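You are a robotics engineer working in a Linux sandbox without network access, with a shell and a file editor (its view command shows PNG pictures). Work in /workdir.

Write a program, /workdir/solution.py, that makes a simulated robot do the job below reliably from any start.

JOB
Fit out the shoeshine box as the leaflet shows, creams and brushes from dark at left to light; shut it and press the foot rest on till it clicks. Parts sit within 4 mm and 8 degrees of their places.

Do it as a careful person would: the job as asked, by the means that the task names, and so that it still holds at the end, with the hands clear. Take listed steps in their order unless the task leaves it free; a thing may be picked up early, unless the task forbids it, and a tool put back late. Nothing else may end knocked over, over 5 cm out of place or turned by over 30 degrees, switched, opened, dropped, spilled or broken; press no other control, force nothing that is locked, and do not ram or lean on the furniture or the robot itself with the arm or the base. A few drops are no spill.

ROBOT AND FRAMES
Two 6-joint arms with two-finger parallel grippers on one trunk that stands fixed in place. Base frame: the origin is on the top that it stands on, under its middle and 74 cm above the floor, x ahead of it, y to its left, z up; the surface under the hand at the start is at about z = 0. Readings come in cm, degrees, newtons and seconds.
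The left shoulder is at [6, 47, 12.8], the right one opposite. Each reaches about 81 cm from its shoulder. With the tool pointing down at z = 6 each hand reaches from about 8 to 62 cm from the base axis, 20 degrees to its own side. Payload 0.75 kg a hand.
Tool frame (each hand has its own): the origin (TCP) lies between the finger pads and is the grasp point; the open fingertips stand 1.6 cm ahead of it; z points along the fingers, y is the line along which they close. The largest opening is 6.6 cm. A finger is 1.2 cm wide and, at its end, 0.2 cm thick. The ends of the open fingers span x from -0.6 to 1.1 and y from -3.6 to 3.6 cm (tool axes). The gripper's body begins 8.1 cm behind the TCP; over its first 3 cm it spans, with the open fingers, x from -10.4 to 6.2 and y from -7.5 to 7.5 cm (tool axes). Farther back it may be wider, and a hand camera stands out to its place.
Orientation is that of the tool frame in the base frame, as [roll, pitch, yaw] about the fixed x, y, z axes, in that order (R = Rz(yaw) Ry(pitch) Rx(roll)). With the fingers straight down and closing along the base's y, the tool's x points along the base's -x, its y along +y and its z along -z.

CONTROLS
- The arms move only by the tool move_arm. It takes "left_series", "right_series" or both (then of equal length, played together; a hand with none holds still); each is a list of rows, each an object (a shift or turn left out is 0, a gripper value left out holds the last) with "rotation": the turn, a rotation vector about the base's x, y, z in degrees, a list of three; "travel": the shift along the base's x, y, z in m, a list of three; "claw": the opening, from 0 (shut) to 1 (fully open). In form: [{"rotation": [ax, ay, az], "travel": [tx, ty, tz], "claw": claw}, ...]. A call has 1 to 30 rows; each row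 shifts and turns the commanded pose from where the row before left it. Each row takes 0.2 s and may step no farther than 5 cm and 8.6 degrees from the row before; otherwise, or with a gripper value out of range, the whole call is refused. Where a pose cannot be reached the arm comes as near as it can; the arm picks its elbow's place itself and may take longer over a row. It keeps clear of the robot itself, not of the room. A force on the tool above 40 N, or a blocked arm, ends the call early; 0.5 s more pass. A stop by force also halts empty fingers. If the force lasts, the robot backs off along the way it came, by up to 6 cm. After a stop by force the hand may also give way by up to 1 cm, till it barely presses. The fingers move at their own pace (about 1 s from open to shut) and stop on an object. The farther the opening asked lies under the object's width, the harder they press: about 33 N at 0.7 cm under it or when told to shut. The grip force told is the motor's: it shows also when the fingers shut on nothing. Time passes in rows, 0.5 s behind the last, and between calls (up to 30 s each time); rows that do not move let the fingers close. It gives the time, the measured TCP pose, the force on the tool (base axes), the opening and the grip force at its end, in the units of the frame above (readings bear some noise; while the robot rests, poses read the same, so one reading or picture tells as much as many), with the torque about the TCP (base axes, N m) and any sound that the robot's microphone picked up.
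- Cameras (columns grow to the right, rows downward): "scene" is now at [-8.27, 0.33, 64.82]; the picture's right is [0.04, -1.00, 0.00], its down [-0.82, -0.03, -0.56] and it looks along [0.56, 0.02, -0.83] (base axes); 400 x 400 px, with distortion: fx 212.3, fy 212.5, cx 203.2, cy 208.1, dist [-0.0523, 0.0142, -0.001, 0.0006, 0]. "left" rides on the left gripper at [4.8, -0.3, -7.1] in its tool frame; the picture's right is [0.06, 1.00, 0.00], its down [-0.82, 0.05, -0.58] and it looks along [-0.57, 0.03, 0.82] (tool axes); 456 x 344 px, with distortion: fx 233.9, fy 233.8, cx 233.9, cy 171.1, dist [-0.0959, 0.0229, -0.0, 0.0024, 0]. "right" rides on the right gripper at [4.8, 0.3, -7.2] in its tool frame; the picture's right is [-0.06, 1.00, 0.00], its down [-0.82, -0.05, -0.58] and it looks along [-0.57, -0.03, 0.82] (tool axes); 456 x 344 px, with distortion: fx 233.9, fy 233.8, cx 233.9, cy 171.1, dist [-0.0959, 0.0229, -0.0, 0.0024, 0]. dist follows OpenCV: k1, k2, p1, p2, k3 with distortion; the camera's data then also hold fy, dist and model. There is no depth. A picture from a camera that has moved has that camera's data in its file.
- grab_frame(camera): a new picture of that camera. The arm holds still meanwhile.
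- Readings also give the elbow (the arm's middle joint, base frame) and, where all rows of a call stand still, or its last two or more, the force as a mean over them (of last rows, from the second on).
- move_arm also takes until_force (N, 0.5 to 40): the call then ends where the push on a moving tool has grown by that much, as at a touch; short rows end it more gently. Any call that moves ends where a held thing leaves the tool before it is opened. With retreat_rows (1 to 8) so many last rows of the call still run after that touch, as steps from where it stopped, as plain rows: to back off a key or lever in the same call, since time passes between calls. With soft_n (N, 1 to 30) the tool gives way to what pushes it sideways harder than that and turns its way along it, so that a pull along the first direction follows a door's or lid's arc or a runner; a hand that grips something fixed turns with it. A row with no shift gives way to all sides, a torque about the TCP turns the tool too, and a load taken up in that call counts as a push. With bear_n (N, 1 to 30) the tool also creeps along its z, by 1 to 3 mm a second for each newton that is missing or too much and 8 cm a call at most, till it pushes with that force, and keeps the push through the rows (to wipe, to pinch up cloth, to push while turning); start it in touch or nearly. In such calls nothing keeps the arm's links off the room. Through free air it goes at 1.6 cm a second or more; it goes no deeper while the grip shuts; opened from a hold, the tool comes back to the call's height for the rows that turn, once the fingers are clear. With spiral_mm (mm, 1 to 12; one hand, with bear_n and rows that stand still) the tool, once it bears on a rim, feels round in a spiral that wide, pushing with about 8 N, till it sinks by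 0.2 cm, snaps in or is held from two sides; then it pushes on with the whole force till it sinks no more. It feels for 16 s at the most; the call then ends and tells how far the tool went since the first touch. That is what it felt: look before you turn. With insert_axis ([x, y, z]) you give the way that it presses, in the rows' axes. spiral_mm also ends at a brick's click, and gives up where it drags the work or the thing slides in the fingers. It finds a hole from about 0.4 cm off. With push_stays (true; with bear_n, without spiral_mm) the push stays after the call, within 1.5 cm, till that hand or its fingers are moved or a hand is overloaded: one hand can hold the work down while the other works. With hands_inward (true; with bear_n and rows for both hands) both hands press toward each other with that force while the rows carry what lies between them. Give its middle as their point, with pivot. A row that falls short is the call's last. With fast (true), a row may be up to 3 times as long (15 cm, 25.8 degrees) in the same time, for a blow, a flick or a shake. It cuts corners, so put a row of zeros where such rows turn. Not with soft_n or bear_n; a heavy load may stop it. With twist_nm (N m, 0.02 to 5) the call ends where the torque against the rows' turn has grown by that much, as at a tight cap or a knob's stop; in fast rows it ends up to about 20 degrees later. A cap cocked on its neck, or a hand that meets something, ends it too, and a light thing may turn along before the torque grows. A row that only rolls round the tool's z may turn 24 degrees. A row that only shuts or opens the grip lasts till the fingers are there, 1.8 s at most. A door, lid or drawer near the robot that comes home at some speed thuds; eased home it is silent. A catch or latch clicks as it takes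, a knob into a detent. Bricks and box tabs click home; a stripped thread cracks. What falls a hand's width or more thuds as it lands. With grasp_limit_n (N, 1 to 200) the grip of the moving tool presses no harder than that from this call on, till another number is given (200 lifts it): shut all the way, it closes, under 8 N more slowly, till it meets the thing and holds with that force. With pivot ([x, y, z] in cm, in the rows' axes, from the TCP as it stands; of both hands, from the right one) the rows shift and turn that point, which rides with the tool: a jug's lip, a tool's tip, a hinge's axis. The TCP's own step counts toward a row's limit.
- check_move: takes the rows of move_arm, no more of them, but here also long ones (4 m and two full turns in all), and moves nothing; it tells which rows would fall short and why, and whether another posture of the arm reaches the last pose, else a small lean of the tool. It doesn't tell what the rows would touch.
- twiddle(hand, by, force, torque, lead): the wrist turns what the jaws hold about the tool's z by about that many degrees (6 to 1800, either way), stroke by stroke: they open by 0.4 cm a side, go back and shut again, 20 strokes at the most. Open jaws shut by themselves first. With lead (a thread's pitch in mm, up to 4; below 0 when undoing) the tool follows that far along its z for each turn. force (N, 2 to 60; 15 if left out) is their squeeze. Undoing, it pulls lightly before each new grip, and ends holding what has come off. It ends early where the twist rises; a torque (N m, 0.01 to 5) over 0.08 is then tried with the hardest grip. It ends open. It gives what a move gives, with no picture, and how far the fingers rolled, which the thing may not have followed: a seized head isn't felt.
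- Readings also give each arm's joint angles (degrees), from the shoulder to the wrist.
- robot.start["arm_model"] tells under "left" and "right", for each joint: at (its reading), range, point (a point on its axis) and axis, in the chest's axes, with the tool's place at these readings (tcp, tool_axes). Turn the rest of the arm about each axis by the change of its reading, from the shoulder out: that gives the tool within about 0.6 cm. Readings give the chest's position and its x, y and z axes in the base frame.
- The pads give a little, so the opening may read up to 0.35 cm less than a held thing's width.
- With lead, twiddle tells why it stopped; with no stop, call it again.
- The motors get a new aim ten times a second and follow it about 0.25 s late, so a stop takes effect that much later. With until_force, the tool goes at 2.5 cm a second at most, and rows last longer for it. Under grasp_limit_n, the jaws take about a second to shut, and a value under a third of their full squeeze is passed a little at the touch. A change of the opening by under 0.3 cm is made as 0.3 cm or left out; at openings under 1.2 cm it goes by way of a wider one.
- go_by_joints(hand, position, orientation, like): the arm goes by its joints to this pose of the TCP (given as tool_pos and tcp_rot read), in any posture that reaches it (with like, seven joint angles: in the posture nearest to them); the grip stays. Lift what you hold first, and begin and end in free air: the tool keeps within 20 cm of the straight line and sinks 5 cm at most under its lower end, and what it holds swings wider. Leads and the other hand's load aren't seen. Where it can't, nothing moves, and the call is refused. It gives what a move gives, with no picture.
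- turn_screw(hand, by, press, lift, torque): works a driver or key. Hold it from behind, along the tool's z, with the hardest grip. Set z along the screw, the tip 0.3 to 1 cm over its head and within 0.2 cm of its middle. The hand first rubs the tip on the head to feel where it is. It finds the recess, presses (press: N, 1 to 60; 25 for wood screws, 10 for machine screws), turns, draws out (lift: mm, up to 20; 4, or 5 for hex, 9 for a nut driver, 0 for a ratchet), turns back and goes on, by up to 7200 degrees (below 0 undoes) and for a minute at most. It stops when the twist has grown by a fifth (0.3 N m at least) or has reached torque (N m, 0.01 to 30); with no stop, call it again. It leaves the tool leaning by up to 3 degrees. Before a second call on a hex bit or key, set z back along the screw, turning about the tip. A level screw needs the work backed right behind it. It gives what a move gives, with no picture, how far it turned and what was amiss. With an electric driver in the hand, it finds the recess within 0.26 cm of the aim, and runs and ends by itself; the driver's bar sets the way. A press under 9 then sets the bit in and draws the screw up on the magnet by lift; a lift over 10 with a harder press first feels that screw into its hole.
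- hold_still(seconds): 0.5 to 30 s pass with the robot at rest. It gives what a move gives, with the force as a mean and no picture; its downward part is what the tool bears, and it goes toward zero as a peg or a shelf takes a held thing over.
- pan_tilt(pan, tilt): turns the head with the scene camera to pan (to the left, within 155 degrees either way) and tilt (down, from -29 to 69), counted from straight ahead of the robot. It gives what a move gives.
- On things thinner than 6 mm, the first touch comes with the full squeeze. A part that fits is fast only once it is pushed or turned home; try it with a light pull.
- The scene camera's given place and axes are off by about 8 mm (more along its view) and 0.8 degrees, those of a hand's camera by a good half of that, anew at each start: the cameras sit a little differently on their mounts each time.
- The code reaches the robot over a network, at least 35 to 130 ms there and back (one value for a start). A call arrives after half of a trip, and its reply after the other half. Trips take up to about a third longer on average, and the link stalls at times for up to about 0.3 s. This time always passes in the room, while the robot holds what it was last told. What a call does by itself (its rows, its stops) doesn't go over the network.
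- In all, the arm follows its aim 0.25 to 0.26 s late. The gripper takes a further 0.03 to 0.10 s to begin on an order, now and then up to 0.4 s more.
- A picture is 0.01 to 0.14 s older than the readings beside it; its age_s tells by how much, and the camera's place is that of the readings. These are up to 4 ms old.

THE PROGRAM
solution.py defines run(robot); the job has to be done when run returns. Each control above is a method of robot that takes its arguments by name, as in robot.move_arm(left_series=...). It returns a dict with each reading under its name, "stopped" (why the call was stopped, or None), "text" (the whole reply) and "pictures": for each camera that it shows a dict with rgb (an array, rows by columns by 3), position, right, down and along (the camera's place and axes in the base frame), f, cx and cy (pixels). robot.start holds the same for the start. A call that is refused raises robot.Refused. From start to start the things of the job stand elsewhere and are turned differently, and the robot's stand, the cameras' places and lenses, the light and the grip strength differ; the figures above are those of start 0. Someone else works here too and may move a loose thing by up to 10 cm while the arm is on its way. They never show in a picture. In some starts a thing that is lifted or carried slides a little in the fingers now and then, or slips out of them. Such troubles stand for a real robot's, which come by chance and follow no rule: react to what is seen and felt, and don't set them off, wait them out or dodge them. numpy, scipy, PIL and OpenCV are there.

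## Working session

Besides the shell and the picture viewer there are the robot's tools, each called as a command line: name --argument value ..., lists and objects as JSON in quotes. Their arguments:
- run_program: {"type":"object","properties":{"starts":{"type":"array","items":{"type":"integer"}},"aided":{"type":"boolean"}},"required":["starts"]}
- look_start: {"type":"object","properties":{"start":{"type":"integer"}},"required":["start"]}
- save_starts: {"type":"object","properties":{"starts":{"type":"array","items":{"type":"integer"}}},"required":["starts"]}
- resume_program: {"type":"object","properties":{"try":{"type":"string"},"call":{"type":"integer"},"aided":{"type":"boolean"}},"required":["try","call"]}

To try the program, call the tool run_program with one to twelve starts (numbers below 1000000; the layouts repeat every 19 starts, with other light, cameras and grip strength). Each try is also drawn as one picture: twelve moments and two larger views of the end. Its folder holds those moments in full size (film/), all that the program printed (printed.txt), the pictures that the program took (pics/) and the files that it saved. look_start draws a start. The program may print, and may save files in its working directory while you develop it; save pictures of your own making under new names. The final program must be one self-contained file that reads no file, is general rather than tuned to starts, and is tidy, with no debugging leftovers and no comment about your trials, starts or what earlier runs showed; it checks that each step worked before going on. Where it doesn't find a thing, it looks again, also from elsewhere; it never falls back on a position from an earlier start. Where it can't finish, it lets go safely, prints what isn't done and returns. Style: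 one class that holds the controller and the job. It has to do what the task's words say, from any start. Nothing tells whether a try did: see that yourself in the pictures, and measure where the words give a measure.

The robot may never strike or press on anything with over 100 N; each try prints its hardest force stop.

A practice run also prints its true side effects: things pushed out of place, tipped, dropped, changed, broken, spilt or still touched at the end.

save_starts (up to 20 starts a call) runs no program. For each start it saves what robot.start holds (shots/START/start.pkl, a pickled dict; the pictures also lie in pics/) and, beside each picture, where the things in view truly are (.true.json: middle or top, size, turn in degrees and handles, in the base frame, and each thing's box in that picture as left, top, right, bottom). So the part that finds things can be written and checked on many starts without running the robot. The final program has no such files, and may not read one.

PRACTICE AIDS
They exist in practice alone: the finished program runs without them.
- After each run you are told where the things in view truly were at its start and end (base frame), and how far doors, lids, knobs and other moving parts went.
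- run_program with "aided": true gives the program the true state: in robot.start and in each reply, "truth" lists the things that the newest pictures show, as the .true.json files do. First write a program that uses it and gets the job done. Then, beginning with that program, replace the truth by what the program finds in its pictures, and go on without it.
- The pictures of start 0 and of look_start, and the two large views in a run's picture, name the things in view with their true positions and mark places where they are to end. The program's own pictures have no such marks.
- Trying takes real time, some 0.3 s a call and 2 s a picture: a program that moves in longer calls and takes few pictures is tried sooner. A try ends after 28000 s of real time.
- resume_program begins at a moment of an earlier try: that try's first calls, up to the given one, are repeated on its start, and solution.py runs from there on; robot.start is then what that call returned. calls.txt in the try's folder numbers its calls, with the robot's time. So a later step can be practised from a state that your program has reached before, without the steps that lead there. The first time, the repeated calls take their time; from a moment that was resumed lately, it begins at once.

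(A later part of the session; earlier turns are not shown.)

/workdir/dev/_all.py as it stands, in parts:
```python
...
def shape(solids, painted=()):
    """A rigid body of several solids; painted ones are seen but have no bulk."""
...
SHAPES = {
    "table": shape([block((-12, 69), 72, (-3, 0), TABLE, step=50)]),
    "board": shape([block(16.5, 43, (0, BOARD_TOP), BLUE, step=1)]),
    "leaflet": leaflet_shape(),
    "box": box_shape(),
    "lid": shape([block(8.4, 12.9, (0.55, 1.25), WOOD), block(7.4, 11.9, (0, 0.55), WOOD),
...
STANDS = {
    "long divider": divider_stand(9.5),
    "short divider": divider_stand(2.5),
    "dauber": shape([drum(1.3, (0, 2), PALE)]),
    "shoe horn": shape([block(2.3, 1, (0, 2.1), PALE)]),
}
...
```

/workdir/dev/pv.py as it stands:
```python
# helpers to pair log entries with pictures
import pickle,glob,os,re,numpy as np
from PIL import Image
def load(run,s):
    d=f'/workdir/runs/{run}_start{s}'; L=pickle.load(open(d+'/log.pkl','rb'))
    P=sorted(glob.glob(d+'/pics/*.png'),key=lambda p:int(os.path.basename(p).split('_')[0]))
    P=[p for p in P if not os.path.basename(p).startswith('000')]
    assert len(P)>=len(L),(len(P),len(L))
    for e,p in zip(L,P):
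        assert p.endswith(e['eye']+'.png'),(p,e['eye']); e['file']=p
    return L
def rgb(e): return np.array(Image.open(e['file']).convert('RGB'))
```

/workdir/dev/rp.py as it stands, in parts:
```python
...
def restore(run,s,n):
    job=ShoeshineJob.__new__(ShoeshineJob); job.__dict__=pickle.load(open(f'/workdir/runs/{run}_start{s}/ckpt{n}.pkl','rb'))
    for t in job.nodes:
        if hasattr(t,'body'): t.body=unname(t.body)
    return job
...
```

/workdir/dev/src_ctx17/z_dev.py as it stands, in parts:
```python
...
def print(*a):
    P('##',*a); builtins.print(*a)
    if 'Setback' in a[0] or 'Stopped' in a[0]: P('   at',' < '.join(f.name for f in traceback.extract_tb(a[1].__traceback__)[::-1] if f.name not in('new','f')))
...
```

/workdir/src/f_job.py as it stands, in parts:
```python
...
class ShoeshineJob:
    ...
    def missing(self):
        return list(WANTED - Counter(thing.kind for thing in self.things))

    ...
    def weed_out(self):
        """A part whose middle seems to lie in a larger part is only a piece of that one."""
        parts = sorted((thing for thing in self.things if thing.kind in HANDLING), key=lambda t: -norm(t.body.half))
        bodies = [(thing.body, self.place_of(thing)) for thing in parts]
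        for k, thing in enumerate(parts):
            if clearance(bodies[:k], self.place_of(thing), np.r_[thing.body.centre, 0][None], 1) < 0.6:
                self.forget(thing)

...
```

```bash
cd /workdir && ls runs/055_start12/ckpt* runs/055_start142/ckpt* runs/031_start85/ckpt* | tr '\n' ' '; cat > dev/n4.py <<'E'
import sys; sys.path.insert(0,'/workdir/dev')
exec(open('/workdir/dev/rp.py').read())
import re
for d in sorted(glob.glob('/workdir/runs/0[35][1256]_start*')):
    ck=sorted(int(re.findall(r'ckpt(\d+)',f)[0]) for f in glob.glob(d+'/ckpt*.pkl'))
    if not ck: continue
    run,s=re.findall(r'(\d+)_start(\d+)',d)[0]
    j=restore(run,s,ck[0])
    for t in j.things:
        if t.kind in STANDS: t.body=shape(SHAPES[t.kind].solids+STANDS[t.kind].solids)
    j.weed_out(); print(run,s,j.missing(),j.missing() and j.last_seen,end=' | ')
E
python3 dev/n4.py
```

```text
runs/031_start85/ckpt127.pkl runs/031_start85/ckpt210.pkl runs/031_start85/ckpt245.pkl runs/031_start85/ckpt279.pkl runs/031_start85/ckpt357.pkl runs/031_start85/ckpt394.pkl runs/031_start85/ckpt424.pkl runs/031_start85/ckpt468.pkl runs/031_start85/ckpt47.pkl runs/031_start85/ckpt507.pkl runs/031_start85/ckpt523.pkl runs/031_start85/ckpt564.pkl runs/031_start85/ckpt618.pkl runs/031_start85/ckpt628.pkl runs/031_start85/ckpt639.pkl runs/031_start85/ckpt673.pkl runs/031_start85/ckpt709.pkl runs/031_start85/ckpt97.pkl runs/055_start12/ckpt32.pkl runs/055_start12/ckpt48.pkl runs/055_start12/ckpt94.pkl runs/055_start142/ckpt108.pkl runs/055_start142/ckpt117.pkl runs/055_start142/ckpt132.pkl runs/055_start142/ckpt147.pkl runs/055_start142/ckpt159.pkl runs/055_start142/ckpt169.pkl runs/055_start142/ckpt203.pkl runs/055_start142/ckpt215.pkl runs/055_start142/ckpt228.pkl runs/055_start142/ckpt238.pkl runs/055_start142/ckpt259.pkl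 runs/055_start142/ckpt271.pkl runs/055_start142/ckpt285.pkl runs/055_start142/ckpt289.pkl runs/055_start142/ckpt300.pkl runs/055_start142/ckpt310.pkl runs/055_start142/ckpt32.pkl runs/055_start142/ckpt332.pkl runs/055_start142/ckpt47.pkl runs/055_start142/ckpt87.pkl 031 70 [] [] | 031 76 [] [] | 031 77 [] [] | 031 81 [] [] | 031 82 [] [] | 031 83 [] [] | 031 84 [] [] | 031 85 ['short divider'] [63.32  6.55  2.89] | 032 77 [] [] | 032 81 [] [] | 032 86 [] [] | 032 87 [] [] | 032 88 [] [] | 032 89 [] [] | 032 90 [] [] | 032 91 [] [] | 035 102 [] [] | 035 500 [] [] | 035 501 [] [] | 035 502 [] [] | 035 503 [] [] | 035 508 [] [] | 035 68 [] [] | 035 71 [] [] | 035 76 [] [] | 035 77 [] [] | 035 87 [] [] | 035 88 [] [] | 055 12 ['short divider'] [63.14  6.75  2.9 ] | 055 142 ['short divider'] [63.28 -0.17  2.89] | 055 5 ['white cream'] [49.25 22.52  3.51] | 055 60 [] [] | 056 12 [] [] | 056 123 [] [] | 056 124 [] [] | 056 125 [] [] | 056 126 [] [] | 056 127 [] [] | 056 128 [] [] | 056 129 [] [] | 056 130 [] [] | 056 131 [] [] | 056 142 [] [] | 056 85 [] [] | 
```

```bash
cd /workdir && awk '/STEP 9/{exit} 1' runs/055_start5/dev.txt | grep -E "adopt|found|forget|bad: \['" | cut -c1-130
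```

```text
 adopt 8 scene board [51.2  4.2  0.   0.  -0.  -0.6] q0.71 g1.0 sh1.00 sc75
 adopt 8 scene leaflet [21.   4.9  0.  -0.  -0.  -4.5] q0.61 g3.8 sh1.00 sc111
 adopt 8 scene box [47.7 -0.3  0.9  0.   0.  -0.7] q0.63 g1.9 sh1.00 sc50
 adopt 8 scene lid [ 50.8 -29.8   0.9  -0.    0.   89.2] q0.74 g2.5 sh1.00 sc63
 adopt 10 right long divider [63.3 -1.1  0.9  0.  -0.  -1. ] q0.77 g2.9 sh0.67 sc103
 adopt 10 right black cream [49.6 22.8  0.9  0.  -0.  12.8] q0.75 g1.6 sh0.74 sc40
 adopt 13 left cream brush [55.9 37.9  0.9  0.  -0.   0.3] q0.86 g4.0 sh0.83 sc143
 adopt 13 left black brush [63.1 37.9  0.9  0.   0.   0.2] q0.84 g2.7 sh0.98 sc107
 adopt 13 left white cream [ 48.8  22.8   0.9  -0.   -0.  -26.2] q0.74 g3.3 sh0.93 sc101
 adopt 13 left shoe horn [38.8 39.3  0.9 -0.   0.   1.9] q0.76 g2.0 sh0.55 sc70
 adopt 13 left brown cream [ 48.8  38.7   0.9  -0.    0.  -18.7] q0.78 g1.6 sh0.72 sc53
 adopt 13 left foot rest [63.2 23.5  0.9  0.   0.   1.4] q0.56 g2.2 sh1.00 sc37
  look 19 left box 0.73 | q 0.71 [56.27 37.79  0.9   0.   -0.01  0.04] bad: ['board']
  look 21 left box 0.72 | q 0.67 [39.08 39.28  0.9   0.    0.    0.63] bad: ['board']
 adopt 21 left short divider [39.1 26.2  0.9 -0.  -0.  90.1] q0.67 g2.5 sh0.98 sc41
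 adopt 21 left short divider [39.1 31.2  0.9 -0.  -0.  90.7] q0.62 g2.8 sh1.00 sc39
 adopt 21 left short divider [39.3 21.   0.9  0.   0.  89.7] q0.67 g2.6 sh0.83 sc38
  look 23 left box 0.78 | q 0.63 [39.24 26.09  0.91  0.   -0.   90.22] bad: ['board']
 adopt 23 left dauber [56.8 21.1  0.9 -0.  -0.  45.7] q0.73 g1.8 sh1.00 sc46
 adopt 23 left dauber [56.8 27.2  0.9 -0.   0.  72.1] q0.62 g1.5 sh1.00 sc30
 found board [51.1  3.9 -0.4] votes 0
 found leaflet [20.7  4.2 -3.6] votes 0
 found box [47.3 -0.5 -0.1] votes 108
 found lid [ 50.8 -29.9  90.1] votes 0
 found long divider [63.4 -1.  -0.1] votes 36
 found black cream [49.2 22.5 13.3] votes 0
 found cream brush [56.3 37.6  0.2] votes 0
 found black brush [63.5 37.6  0.4] votes 0
 found white cream [ 49.3  22.5 -26.3] votes 0
 found shoe horn [39.2 39.1  0.3] votes 0
 found brown cream [ 49.2  38.6 -18.9] votes 0
 found foot rest [63.7 23.2  0.4] votes 28
 found short divider [39.2 26.  90.2] votes 0
 found short divider [39.2 31.  90.1] votes 0
 found short divider [39.3 21.  89.8] votes 0
 found dauber [56.8 21.  45.7] votes 0
 found dauber [56.8 27.1 72.1] votes 0
```

```bash
cd /workdir && grep -n "weed_out" -n src/* && sed -n '/def weed_out/,/^    def /p' src/f_job.py && wc -l src/*
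```

```text
src/f_job.py:346:    def weed_out(self):
src/f_job.py:477:                self.weed_out()
    def weed_out(self):
        """A part whose middle seems to lie in a larger part is only a piece of that one."""
        parts = sorted((thing for thing in self.things if thing.kind in HANDLING), key=lambda t: -norm(t.body.half))
        bodies = [(thing.body, self.place_of(thing)) for thing in parts]
        for k, thing in enumerate(parts):
            if clearance(bodies[:k], self.place_of(thing), np.r_[thing.body.centre, 0][None], 1) < 0.6:
                self.forget(thing)

    def spot_again(self, pictures, eye):
   129 src/a_geo.py
   261 src/b_model.py
   230 src/c_vision.py
   270 src/d_find.py
   255 src/e_plan.py
   493 src/f_job.py
   205 src/g_move.py
   568 src/h_skill.py
   124 src/z_dev.py
  2535 total
```

```bash
cd /workdir && sed -n 1,420p src/f_job.py
```

```text
# ------------------------------------------------------------- the controller

PLAY = 0.7 * np.array([0.25, 0.85, 0.7, 0.2, 0.3, 0.25])  # how far friction holds each joint back
ARM_DOUBT = (1, 1, 1, 3, 3, 3, 1)  # the offsets of the six joints, and the sag
DRIFT = 0.12 ** 2 * np.array([0.3, 0.5, 0.5, 1, 1, 1, 0.1])  # the variance that a long move adds to these
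MOUNT_DOUBT = (0.3, 0.3, 0.55, 0.45, 0.45, 0.45)
HEAD_DOUBT = (0.6, 0.6, 0.9, 0.7, 0.7, 0.7)
PARKED = np.array([0, -5, 72, 0, 85, 0])
LAID_OUT = at(yaw=45)  # things are at first taken to stand upright, with a yaw between -45 and 135
GAZES = ((0, 56), (0, 66), (0, 44), (30, 56), (-30, 56))
SLIDES = 1.2 * np.array([0 * X, X, -X, Z, -Z])  # where a part that has slid is looked for, in the tool frame
PUSH = 1.1  # how far the hand is commanded beyond a touch while it feels a part in
SWING = 0.02  # a part held off its middle lands nearer to the hand by this share of its overhang
SETBACKS = 8  # for one step, before the job is given up


def sag(arm, q):
    """How hard the hand's weight pulls on each joint."""
    heights = links(arm, q[..., None, :] + 0.01 * np.eye(7, 6, -1))[2][..., 2, 3]
    return (heights[..., :1] - heights[..., 1:]) / 0.01


def tool_reading(reply, name):
    rotation = Rotation.from_euler("xyz", reply[name + "_tcp_rot"], degrees=True)
    return pose(rotation.as_matrix(), reply[name + "_tool_pos"])


def arm_at_start(start, name):
    """An arm's geometry, its state and its camera's given mount."""
    arm = arm_geometry(start["arm_model"][name], np.array(start["chest position"]))
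    arm.name, arm.held, arm.width = name, None, start[name + "_gripper_width"]
    arm.reading = arm.command = solve(arm, tool_reading(start, name))
    arm.lead, arm.side, arm.adrift = np.zeros(6), np.zeros(6), True
    arm.lens = camera(start["pictures"][name])
    arm.mount = inv(tool_reading(start, name)) @ arm.lens.given
    return arm


def foot_corners(body):
    return body.half * np.array([(1, 1, 0), (-1, 1, 0), (1, -1, 0), (-1, -1, 0)])


def has_slid(thing, planned, slack=1.0):
    return norm(twist(at(*-PINCH) @ thing.local @ inv(planned) @ at(*PINCH)) / (0.5, 0.5, 0.5, 4, 4, 4)) > slack


def in_hand(thing, slide, swing, rock=0.0):
    """The covariance of a held part's pose: it may slide and swing between the pads, and rock if it is round."""
    rock += 0.3 * swing * (thing.body.solids[0].form == "drum")
    return spread((slide, 0.06 * rock, slide, rock, swing, rock), inv(thing.local) @ at(*PINCH))


class ShoeshineJob:
    """Keeps track of the scene, moves the arms and works through the leaflet's steps.

    Whatever goes wrong raises a RuntimeError; the hands then draw back, the scene is
    looked over again, and the step goes on from where things are."""

    def __init__(self, robot):
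        self.robot, self.random = robot, np.random.default_rng(0)
        self.done, self.setbacks, self.clicked = set(), 0, False
        self.inspections = [range(LID_STEP), range(LID_STEP, len(STEPS))]
        self.troubles = (RuntimeError, ValueError, LookupError, robot.Refused)
        self.moved, self.posts, self.last_seen, self.reached_for, self.surveyed = set(), [], None, None, False
        self.arms = [arm_at_start(robot.start, name) for name in HANDS]
        self.arms[0].other, self.arms[1].other = self.arms[::-1]
        self.clear_filter()

    # ------------------------------------------------------------ the filter

    def clear_filter(self):
        """Know nothing but the robot's own figures and the table."""
        self.covariance, self.nodes, self.things = np.zeros((0, 0)), [], []
        for arm in self.arms:
            arm.index, arm.errors = self.extend(np.diag(np.square(ARM_DOUBT))), np.zeros(7)
            arm.eye = self.add_node(arm, arm.mount, spread(MOUNT_DOUBT), name=arm.name)
            self.refresh(arm)
        given = camera(self.robot.start["pictures"]["scene"]).given
        self.head = self.add_node(None, given, spread(HEAD_DOUBT), name="scene", given=given)
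        self.add_thing("table", SHAPES["table"], at(), np.zeros((6, 6)))

    def extend(self, covariance):
        size = len(self.covariance)
        self.covariance = block_diag(self.covariance, covariance)
        return slice(size, len(self.covariance))

    def add_node(self, parent, local, covariance, **fields):
        """A frame whose uncertain pose is given in its parent's frame."""
        node = SimpleNamespace(parent=parent, local=local, index=self.extend(covariance), **fields)
        self.nodes.append(node)
        return node

    def add_thing(self, kind, body, local, covariance):
        """A thing that was lost comes back as the same frame, so what sits on it comes along."""
        lost = [node for node in self.nodes if getattr(node, "kind", None) == kind and node.lost]
        thing = lost[0] if lost else self.add_node(None, local, covariance, kind=kind)
        thing.body, thing.step, thing.lost, thing.sure = body, None, False, kind not in WANTED
        thing.misses, thing.votes, thing.quality = 0, 0.0, None
        self.things.append(thing)
        return thing

    def forget(self, thing):
        """A thing is not where it was thought to be, and has to be found again."""
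        thing.parent, thing.local = None, self.place_of(thing)
        self.last_seen = apply(thing.local, thing.body.centre)[0]
        self.things = [other for other in self.things if other is not thing]
        self.done.discard(thing.step)
        thing.lost = True

    def thing(self, kind):
        for thing in self.things:
            if thing.kind == kind:
                return thing
        raise RuntimeError(f"the {kind} is not to be seen")

    def missing(self):
        return list(WANTED - Counter(thing.kind for thing in self.things))

    def in_doubt(self):
        """The kinds of things that are missing, unsure or moved; with a part in hand, only the large ones."""
        kinds = {*self.missing(), *(thing.kind for thing in self.things if not thing.sure), *self.moved}
        return sorted(kinds & set(LARGE if any(arm.held for arm in self.arms) else WANTED))

    def offsets(self, arm, q):
        return arm.errors[:6] + arm.errors[6] * sag(arm, q)

    def refresh(self, arm):
        """Where the arm truly is, and how that depends on its errors."""
        arm.angles = arm.reading + self.offsets(arm, arm.reading)
        arm.upper_pose, arm.fore_pose, arm.pose = links(arm, arm.angles)
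        moved = links(arm, arm.angles + 0.001 * np.eye(6))[2] @ inv(arm.pose)
        rates = np.array([twist(T) for T in moved]).T / 0.001
        arm.slopes = np.c_[rates, rates @ sag(arm, arm.reading)]

    def note(self, arm, tool):
        """Take in a new reading of the tool's pose; the offsets drift as the joints move."""
        reading = solve(arm, tool)
        self.loosen(arm, np.diag(DRIFT * min(norm(reading - arm.reading) / 60, 1)))
        arm.reading = reading
        self.refresh(arm)

    def is_arm(self, node):
        return any(node is arm for arm in self.arms)

    def place_of(self, node):
        if node is None:
            return at()
        return node.pose if self.is_arm(node) else self.place_of(node.parent) @ node.local

    def slopes(self, node):
        """How a frame moves, in the base frame, with the filter's errors."""
        if node is None:
            return np.zeros((6, len(self.covariance)))
        H = self.slopes(None if self.is_arm(node) else node.parent)
        H[:, node.index] = node.slopes if self.is_arm(node) else adjoint(self.place_of(node))
        return H

    def relative_slopes(self, node, other):
        return adjoint(inv(self.place_of(node))) @ (self.slopes(node) - self.slopes(other))

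    def reset(self, thing, parent, local, covariance):
        thing.parent, thing.local = parent, local
        self.covariance[thing.index] = self.covariance[:, thing.index] = 0
        self.covariance[thing.index, thing.index] = covariance

    def loosen(self, thing, covariance):
        self.covariance[thing.index, thing.index] += covariance

    def update(self, H, root, u, information):
        change, self.covariance = learnt(self.covariance, H, root, u, information)
        for node in self.nodes:
            node.local = node.local @ motion(change[node.index])
        for arm in self.arms:
            arm.errors = arm.errors + change[arm.index]
            self.refresh(arm)

    # ---------------------------------------------------------------- seeing

    def bodies(self, *without):
        return [(t.body, self.place_of(t)) for t in self.things if all(t is not w for w in without)]

    def arm_bodies(self, arm, grown=0.0):
        return [(fingers_shape(round(arm.width, 1), grown), arm.pose), (link_shape(PALM, 3 * grown), arm.pose),
                (link_shape(FOREARM, 6 * grown), arm.fore_pose),
                (link_shape(UPPER_ARM, 6 * grown), arm.upper_pose)]

    def robot_in_view(self, eye):
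        return [item for arm in self.arms
                for item in (self.arm_bodies(arm, 0.06)[:1] if arm.eye is eye else self.arm_bodies(arm, 0.25))]

    def scenery(self, eye, *without):
        """All that a camera may see, in its own frame."""
        return seen_from(self.place_of(eye), self.bodies(*without) + self.robot_in_view(eye))

    def stray(self, thing):
        """The covariance of what may have happened to a thing unnoticed."""
        if self.is_arm(thing.parent):
            return in_hand(thing, 0.6, 9)
        if thing.parent and HANDLING[thing.kind].gate:
            return spread((0.15, 0.15, 1.0, 4, 1.5, 1), at(*thing.body.centre))
        doubt = (0.4, 0.4, 1.0, 4, 4, 4) if thing.parent else (0.9, 0.9, 0.02, 0.1, 0.1, 3)
        return lying(thing.body, self.place_of(thing), doubt)

    def mishaps(self, thing):
        """Poses far from the expected one: a held part may have swung, a seated one may have stuck."""
        if self.is_arm(thing.parent):
            return at(*PINCH) @ pose(turn(1, np.outer((1, -1), (20, 40, 60, 80)).ravel())) @ at(*-PINCH) @ thing.local
        return shifted(thing.local, np.outer((2, 4), Z)) if thing.parent else []

    def fit_to(self, cam, eye, thing, others, extra=0):
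        """Fit a thing to a picture within its doubt; a fit far beyond that has no merit."""
        H, T = self.relative_slopes(thing, eye), inv(self.place_of(eye)) @ self.place_of(thing)
        blur = 0.012 + (0.003 if eye is self.head else 0.0012) * norm(apply(T, thing.body.centre)[0])
        noise = spread([blur] * 3 + [np.degrees(blur / norm(thing.body.half))] * 3, at(*thing.body.centre))
        fit = align(cam, thing.body, T, H @ self.covariance @ H.T + noise + extra, others)
        if fit:
            fit.slopes, fit.start, fit.leap = H, thing.local, fit.u @ fit.u
            fit.merit = fit.quality * (fit.leap < 25)
        return fit

    def wide_fit(self, cam, eye, thing, others, starts, bar, gain):
        """The best fit from some poses with much doubt, if it beats a bar and its colours gain this much."""
        expected, fits = thing.local, []
        for start in starts:
            thing.local = start
            fits.append(self.fit_to(cam, eye, thing, others, self.stray(thing)))
        thing.local = expected
        fit = max((f for f in fits if f and f.amount > 10), key=lambda f: f.merit - 0.01 * f.leap, default=None)
        if not fit or fit.merit - 0.01 * fit.leap < bar:
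            return None
        old, new = (evidence(cam, thing.body, T, others).gain
                    for T in (inv(self.place_of(eye)) @ self.place_of(thing), fit.pose))
        return fit if new > old + gain else None

    def may_wander(self, thing, eye):
        """Whether a thing is loose and this camera could tell where it went.

        Only the head sees all the leaflet, and a hand that holds a part sees too little beside it."""
        if eye is not self.head and (thing.kind == "leaflet" or eye.parent.held):
            return False
        return thing.parent is None and thing.kind != "board"

    def measure(self, cam, eye, thing, keen=False):
        """Learn from a thing's fit, searching more widely if it is poor; its quality is None if little shows.

        Held and seated parts are searched for most widely in a keen look, one that is taken for their sake."""
        others, held = self.scenery(eye, thing), self.is_arm(thing.parent)
        fit, searches = self.fit_to(cam, eye, thing, others), []
        merit, shows = (fit.merit, fit.amount > 10) if fit else (0.0, False)
        if keen and held or shows and merit < 0.42 and (keen or self.may_wander(thing, eye)):
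            starts = (thing.local, *(self.mishaps(thing) if keen and merit < 0.42 else ()))
            searches.append((starts, max(0.44, merit + 0.1) if keen else max(0.55, merit + 0.2), -0.15))
        if held and shows and merit < 0.62 and eye is not self.head:
            searches.append((shifted(thing.local, SLIDES), max(0.48, merit + 0.1), 0.3))
        wider = filter(None, (self.wide_fit(cam, eye, thing, others, *search) for search in searches))
        if best := max(wider, key=lambda each: each.merit, default=None):
            fit, merit, thing.local = best, best.merit, best.start
            self.loosen(thing, self.stray(thing))
        if merit > 0.33:
            self.update(fit.slopes, fit.root, fit.u, fit.information)
        thing.quality = merit * (merit > 0.33) if fit and fit.amount > 8 else None

    def look(self, eye, last=None, keen=False):
        """Take a picture and measure all things in it, the surest first and the one that matters last."""
        cam = camera(self.robot.grab_frame(camera=eye.name)["pictures"][eye.name])
        if eye is self.head:
            eye.local, eye.given = cam.given @ inv(eye.given) @ eye.local, cam.given
        else:
            self.note(eye.parent, cam.given @ inv(eye.parent.mount))
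        balance(cam, self.scenery(eye))
        for thing in sorted(self.things[1:], key=lambda t: (t is last, t.kind != "box", -norm(t.body.half))):
            self.measure(cam, eye, thing, keen and thing is last)
        for thing in [thing for thing in self.things if thing.kind in WANTED and self.may_wander(thing, eye)]:
            if thing.quality == 0:
                self.question(cam, eye, thing)
            elif thing.quality and not thing.sure and eye is not self.head:
                self.confirm(cam, eye, thing)
        return cam

    def question(self, cam, eye, thing):
        """A loose thing does not fit the picture: see whether it stands elsewhere or is gone."""
        view, T, others = self.place_of(eye), self.place_of(thing), self.scenery(eye, thing)
        here = evidence(cam, thing.body, inv(view) @ T, others)
        if here.pixels < 60 or here.share < 0.2:
            return

        def ground(points, margin):
            return np.where(norm(points[:, :2] - T[:2, 3]) < 14 + margin, 0, -np.inf)

        rests = shifted(T, -T[:3, 3] * (1, 1, 0))[None]
        fit = find(sight(cam, view, others), thing.body, rests, ground)
        if convincing(fit, thing.kind):
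            if apart(thing.body, T, fit.rest) > 1.5:
                self.moved.add(thing.kind)
                thing.sure, thing.votes = False, 0.0
            self.adopt(eye, thing, fit)
        elif here.gain < -0.3:
            thing.sure = False

    def adopt(self, eye, thing, fit):
        """Put a thing where a search has found it; of ways round that look alike, it keeps its former one."""
        flip = flip_toward(thing.body, fit.rest, self.place_of(thing), self.whim(np.zeros(4)))
        rest = fit.rest @ flip
        tilt = 0.08 if rest[2, 2] > 0.999 else 2
        self.reset(thing, None, rest, lying(thing.body, rest, (4, 4, tilt / 4, tilt, tilt, 15)))
        H, slack = self.relative_slopes(thing, eye), 0.1 + 0.015 * norm(thing.body.half)
        root = np.linalg.cholesky(H @ self.covariance @ H.T + spread([slack] * 3 + [1.5] * 3, at(*thing.body.centre)))
        error = twist(inv(rest) @ fit.place @ flip)
        self.update(H, root, np.linalg.solve(root, error), 1e3 * np.eye(6))

    def ground(self, kinds):
        """A function for the height of the topmost of these things under points."""
        floors = [(t.body.solids[0], self.place_of(t)) for t in self.things if t.kind in kinds]

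        def heights(points, margin):
            levels = np.full(len(points), -np.inf)
            for floor, T in floors:
                over = (np.abs(apply(inv(T), points) - floor.centre)[:, :2] < floor.half[:2] + margin).all(1)
                levels[over] = np.maximum(levels[over], T[2, 3] + floor.centre[2] + floor.half[2])
            return levels
        return heights

    def sought(self, kind):
        """The body, the attitudes and the ground with which a missing thing is searched for."""
        if kind in ("board", "leaflet") or kind == "box" and self.surveyed:
            return SHAPES[kind], at()[None], self.ground(["table"] + ["board"] * (kind == "box"))
        if self.surveyed:
            return SHAPES[kind], rests_of(kind), self.ground(("table", "board", "box", "lid"))
        body = shape(SHAPES[kind].solids + STANDS[kind].solids) if kind in STANDS else SHAPES[kind]
        return body, at()[None], self.ground(["board"])

    def spot(self, cam, eye, kinds):
        """Search a picture for missing things; the best explanations are taken first."""
        while kinds := [kind for kind in kinds if kind in self.missing()]:
            seen = sight(cam, self.place_of(eye), self.scenery(eye))
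            wants = {kind: self.sought(kind) for kind in kinds}
            fits = {kind: find(seen, *wants[kind]) for kind in kinds}
            kinds = sorted((k for k in kinds if convincing(fits[k], k)), key=lambda k: -fits[k].score)
            for kind in kinds:
                body, fit = wants[kind][0], fits[kind]
                if kind == kinds[0] or evidence(cam, body, fit.pose, self.scenery(eye)).gain > 0.7 * fit.seen.gain:
                    self.adopt(eye, self.add_thing(kind, body, LAID_OUT, np.zeros((6, 6))), fit)

    def weed_out(self):
        """A part whose middle seems to lie in a larger part is only a piece of that one."""
        parts = sorted((thing for thing in self.things if thing.kind in HANDLING), key=lambda t: -norm(t.body.half))
        bodies = [(thing.body, self.place_of(thing)) for thing in parts]
        for k, thing in enumerate(parts):
            if clearance(bodies[:k], self.place_of(thing), np.r_[thing.body.centre, 0][None], 1) < 0.6:
                self.forget(thing)

    def spot_again(self, pictures, eye):
        """Search the latest pictures together for missing things; gives a place worth another look, if any."""
        while self.missing():
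            sights = [sight(cam, view, seen_from(view, self.bodies() + robot)) for cam, view, robot in pictures]
            fits = [(fit, kind) for kind in self.missing()
                    if (fit := find_together(sights, *self.sought(kind))) and fit.promising]
            if not fits:
                break
            fit, kind = max(fits, key=lambda each: each[0].score)
            if not fit.sure or fit.views < 3:
                return apply(fit.place, SHAPES[kind].centre)[0]
            thing = self.add_thing(kind, SHAPES[kind], LAID_OUT, np.zeros((6, 6)))
            self.adopt(eye, thing, fit)
            thing.sure = True
        return None

    def confirm(self, cam, eye, thing):
        """Judge a thing by a further picture, also the other way round."""
        seen = SimpleNamespace(cam=cam, view=self.place_of(eye), others=self.scenery(eye, thing))
        T = self.place_of(thing)
        fit, two_ways = judge(seen, thing.body, T), apart(thing.body, T, turned_round(thing.body, T)) > 0.6
        turned = two_ways and judge(seen, thing.body, turned_round(thing.body, T))
        if fit and turned:
            thing.votes += fit.score - turned.score
            if thing.votes < 0:
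                thing.votes, fit = -thing.votes, turned
                self.adopt(eye, thing, fit)
        thing.sure = convincing(fit, thing.kind, 0.6) and (not two_ways or thing.votes > 0.1 * fit.score)

    def check_mount(self, arm, cam):
        """The open fingers show where the camera sits on the hand; of several fits, the darkest outline counts."""
        fingers, fits = fingers_shape(round(arm.width, 2), sections=2), []
        H = -adjoint(inv(arm.pose)) @ (self.slopes(arm.eye) - self.slopes(arm))
        covariance = H @ self.covariance @ H.T + spread([0.02] * 3 + [0.1] * 3)
        doubt = np.sqrt(np.diag(self.covariance)[arm.eye.index][:3])
        shifts = 1.3 * doubt * np.array(spots(*[(0, -1, 1)] * 3))[:27 if norm(doubt) > 0.3 else 1]
        for mount in arm.eye.local @ pose(position=shifts):
            fit = align(cam, fingers, inv(mount), covariance, [])
            if fit and fit.quality > 0.3:
                shift = norm((mount - arm.eye.local)[:3, 3])
                fits.append((darkness(cam, fingers, fit.pose) - 0.01 * shift, mount, fit))
        if fits:
            _, arm.eye.local, fit = max(fits, key=lambda each: each[0])
            self.update(H, fit.root, fit.u, fit.information)

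    def go_and_see(self, target, last=None):
        """Bring a free hand's camera high over a point, not where it has just been, and take a picture."""
        obstacles = self.bodies() + [(OVER_BOARD, self.place_of(self.thing("board")))]
        best = (np.inf, None, None)
        for arm in (arm for arm in self.arms if not arm.held):
            tools = viewpoints(arm.eye.local, target, (23, 28), (10, 25, 40)).reshape(-1, 4, 4)
            costs = (reach_cost(arm, [tools], WIDEST, obstacles, (1.5, 4)) + self.random.uniform(0, 0.6, len(tools))
                     + 0.003 * norm(solve(arm, tools) - PARKED)
                     + sum(np.exp(-(norm(tools[:, :3, 3] - post) / 12) ** 2) for post in self.posts[-3:]))
            best = min(best, (costs.min(), arm, tools[costs.argmin()]), key=lambda option: option[0])
        if best[1] is None:
            return self.look(self.head, last, keen=True), self.head
        _, arm, tool = best
        self.posts.append(tool[:3, 3])
        self.park(arm.other)
        self.set_opening(arm, WIDEST)
        self.travel(arm, solve(arm, tool))
        return self.look(arm.eye, last, keen=True), arm.eye

    def overview(self):
        """Find the large things with the head's camera, turning the head if need be."""
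        for thing in [thing for thing in self.things if thing.kind == "leaflet" and not thing.sure]:
```

```bash
cd /workdir && uptime && cmp solution.py dev/clean_v4.py && echo "solution.py == clean_v4"; ls -lt --time-style=full-iso . | head -8; ls -dt --time-style=full-iso -l runs/* | head -3
```

```text
 21:22:29 up 1 day,  2:40,  0 users,  load average: 0.00, 0.00, 0.00
solution.py == clean_v4
total 184
drwxr-xr-x  15 agent agent   4096 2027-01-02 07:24:54.483409143 +0000 dev
-rw-r--r--   1 agent agent 123292 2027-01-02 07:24:44.622992844 +0000 solution.py
drwxr-xr-x 231 agent agent  12288 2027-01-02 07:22:13.347402347 +0000 runs
drwxr-xr-x   2 agent agent   4096 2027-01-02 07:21:29.436752436 +0000 __pycache__
drwxr-xr-x   2 agent agent   4096 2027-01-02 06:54:46.519332886 +0000 fz
drwxr-xr-x  61 agent agent   4096 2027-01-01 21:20:34.269879748 +0000 shots
drwxr-xr-x 4 agent agent 4096 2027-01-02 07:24:34.639408306 +0000 runs/056_start127
drwxr-xr-x 4 agent agent 4096 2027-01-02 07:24:31.671408181 +0000 runs/056_start85
drwxr-xr-x 4 agent agent 4096 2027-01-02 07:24:16.679407549 +0000 runs/056_start128
```

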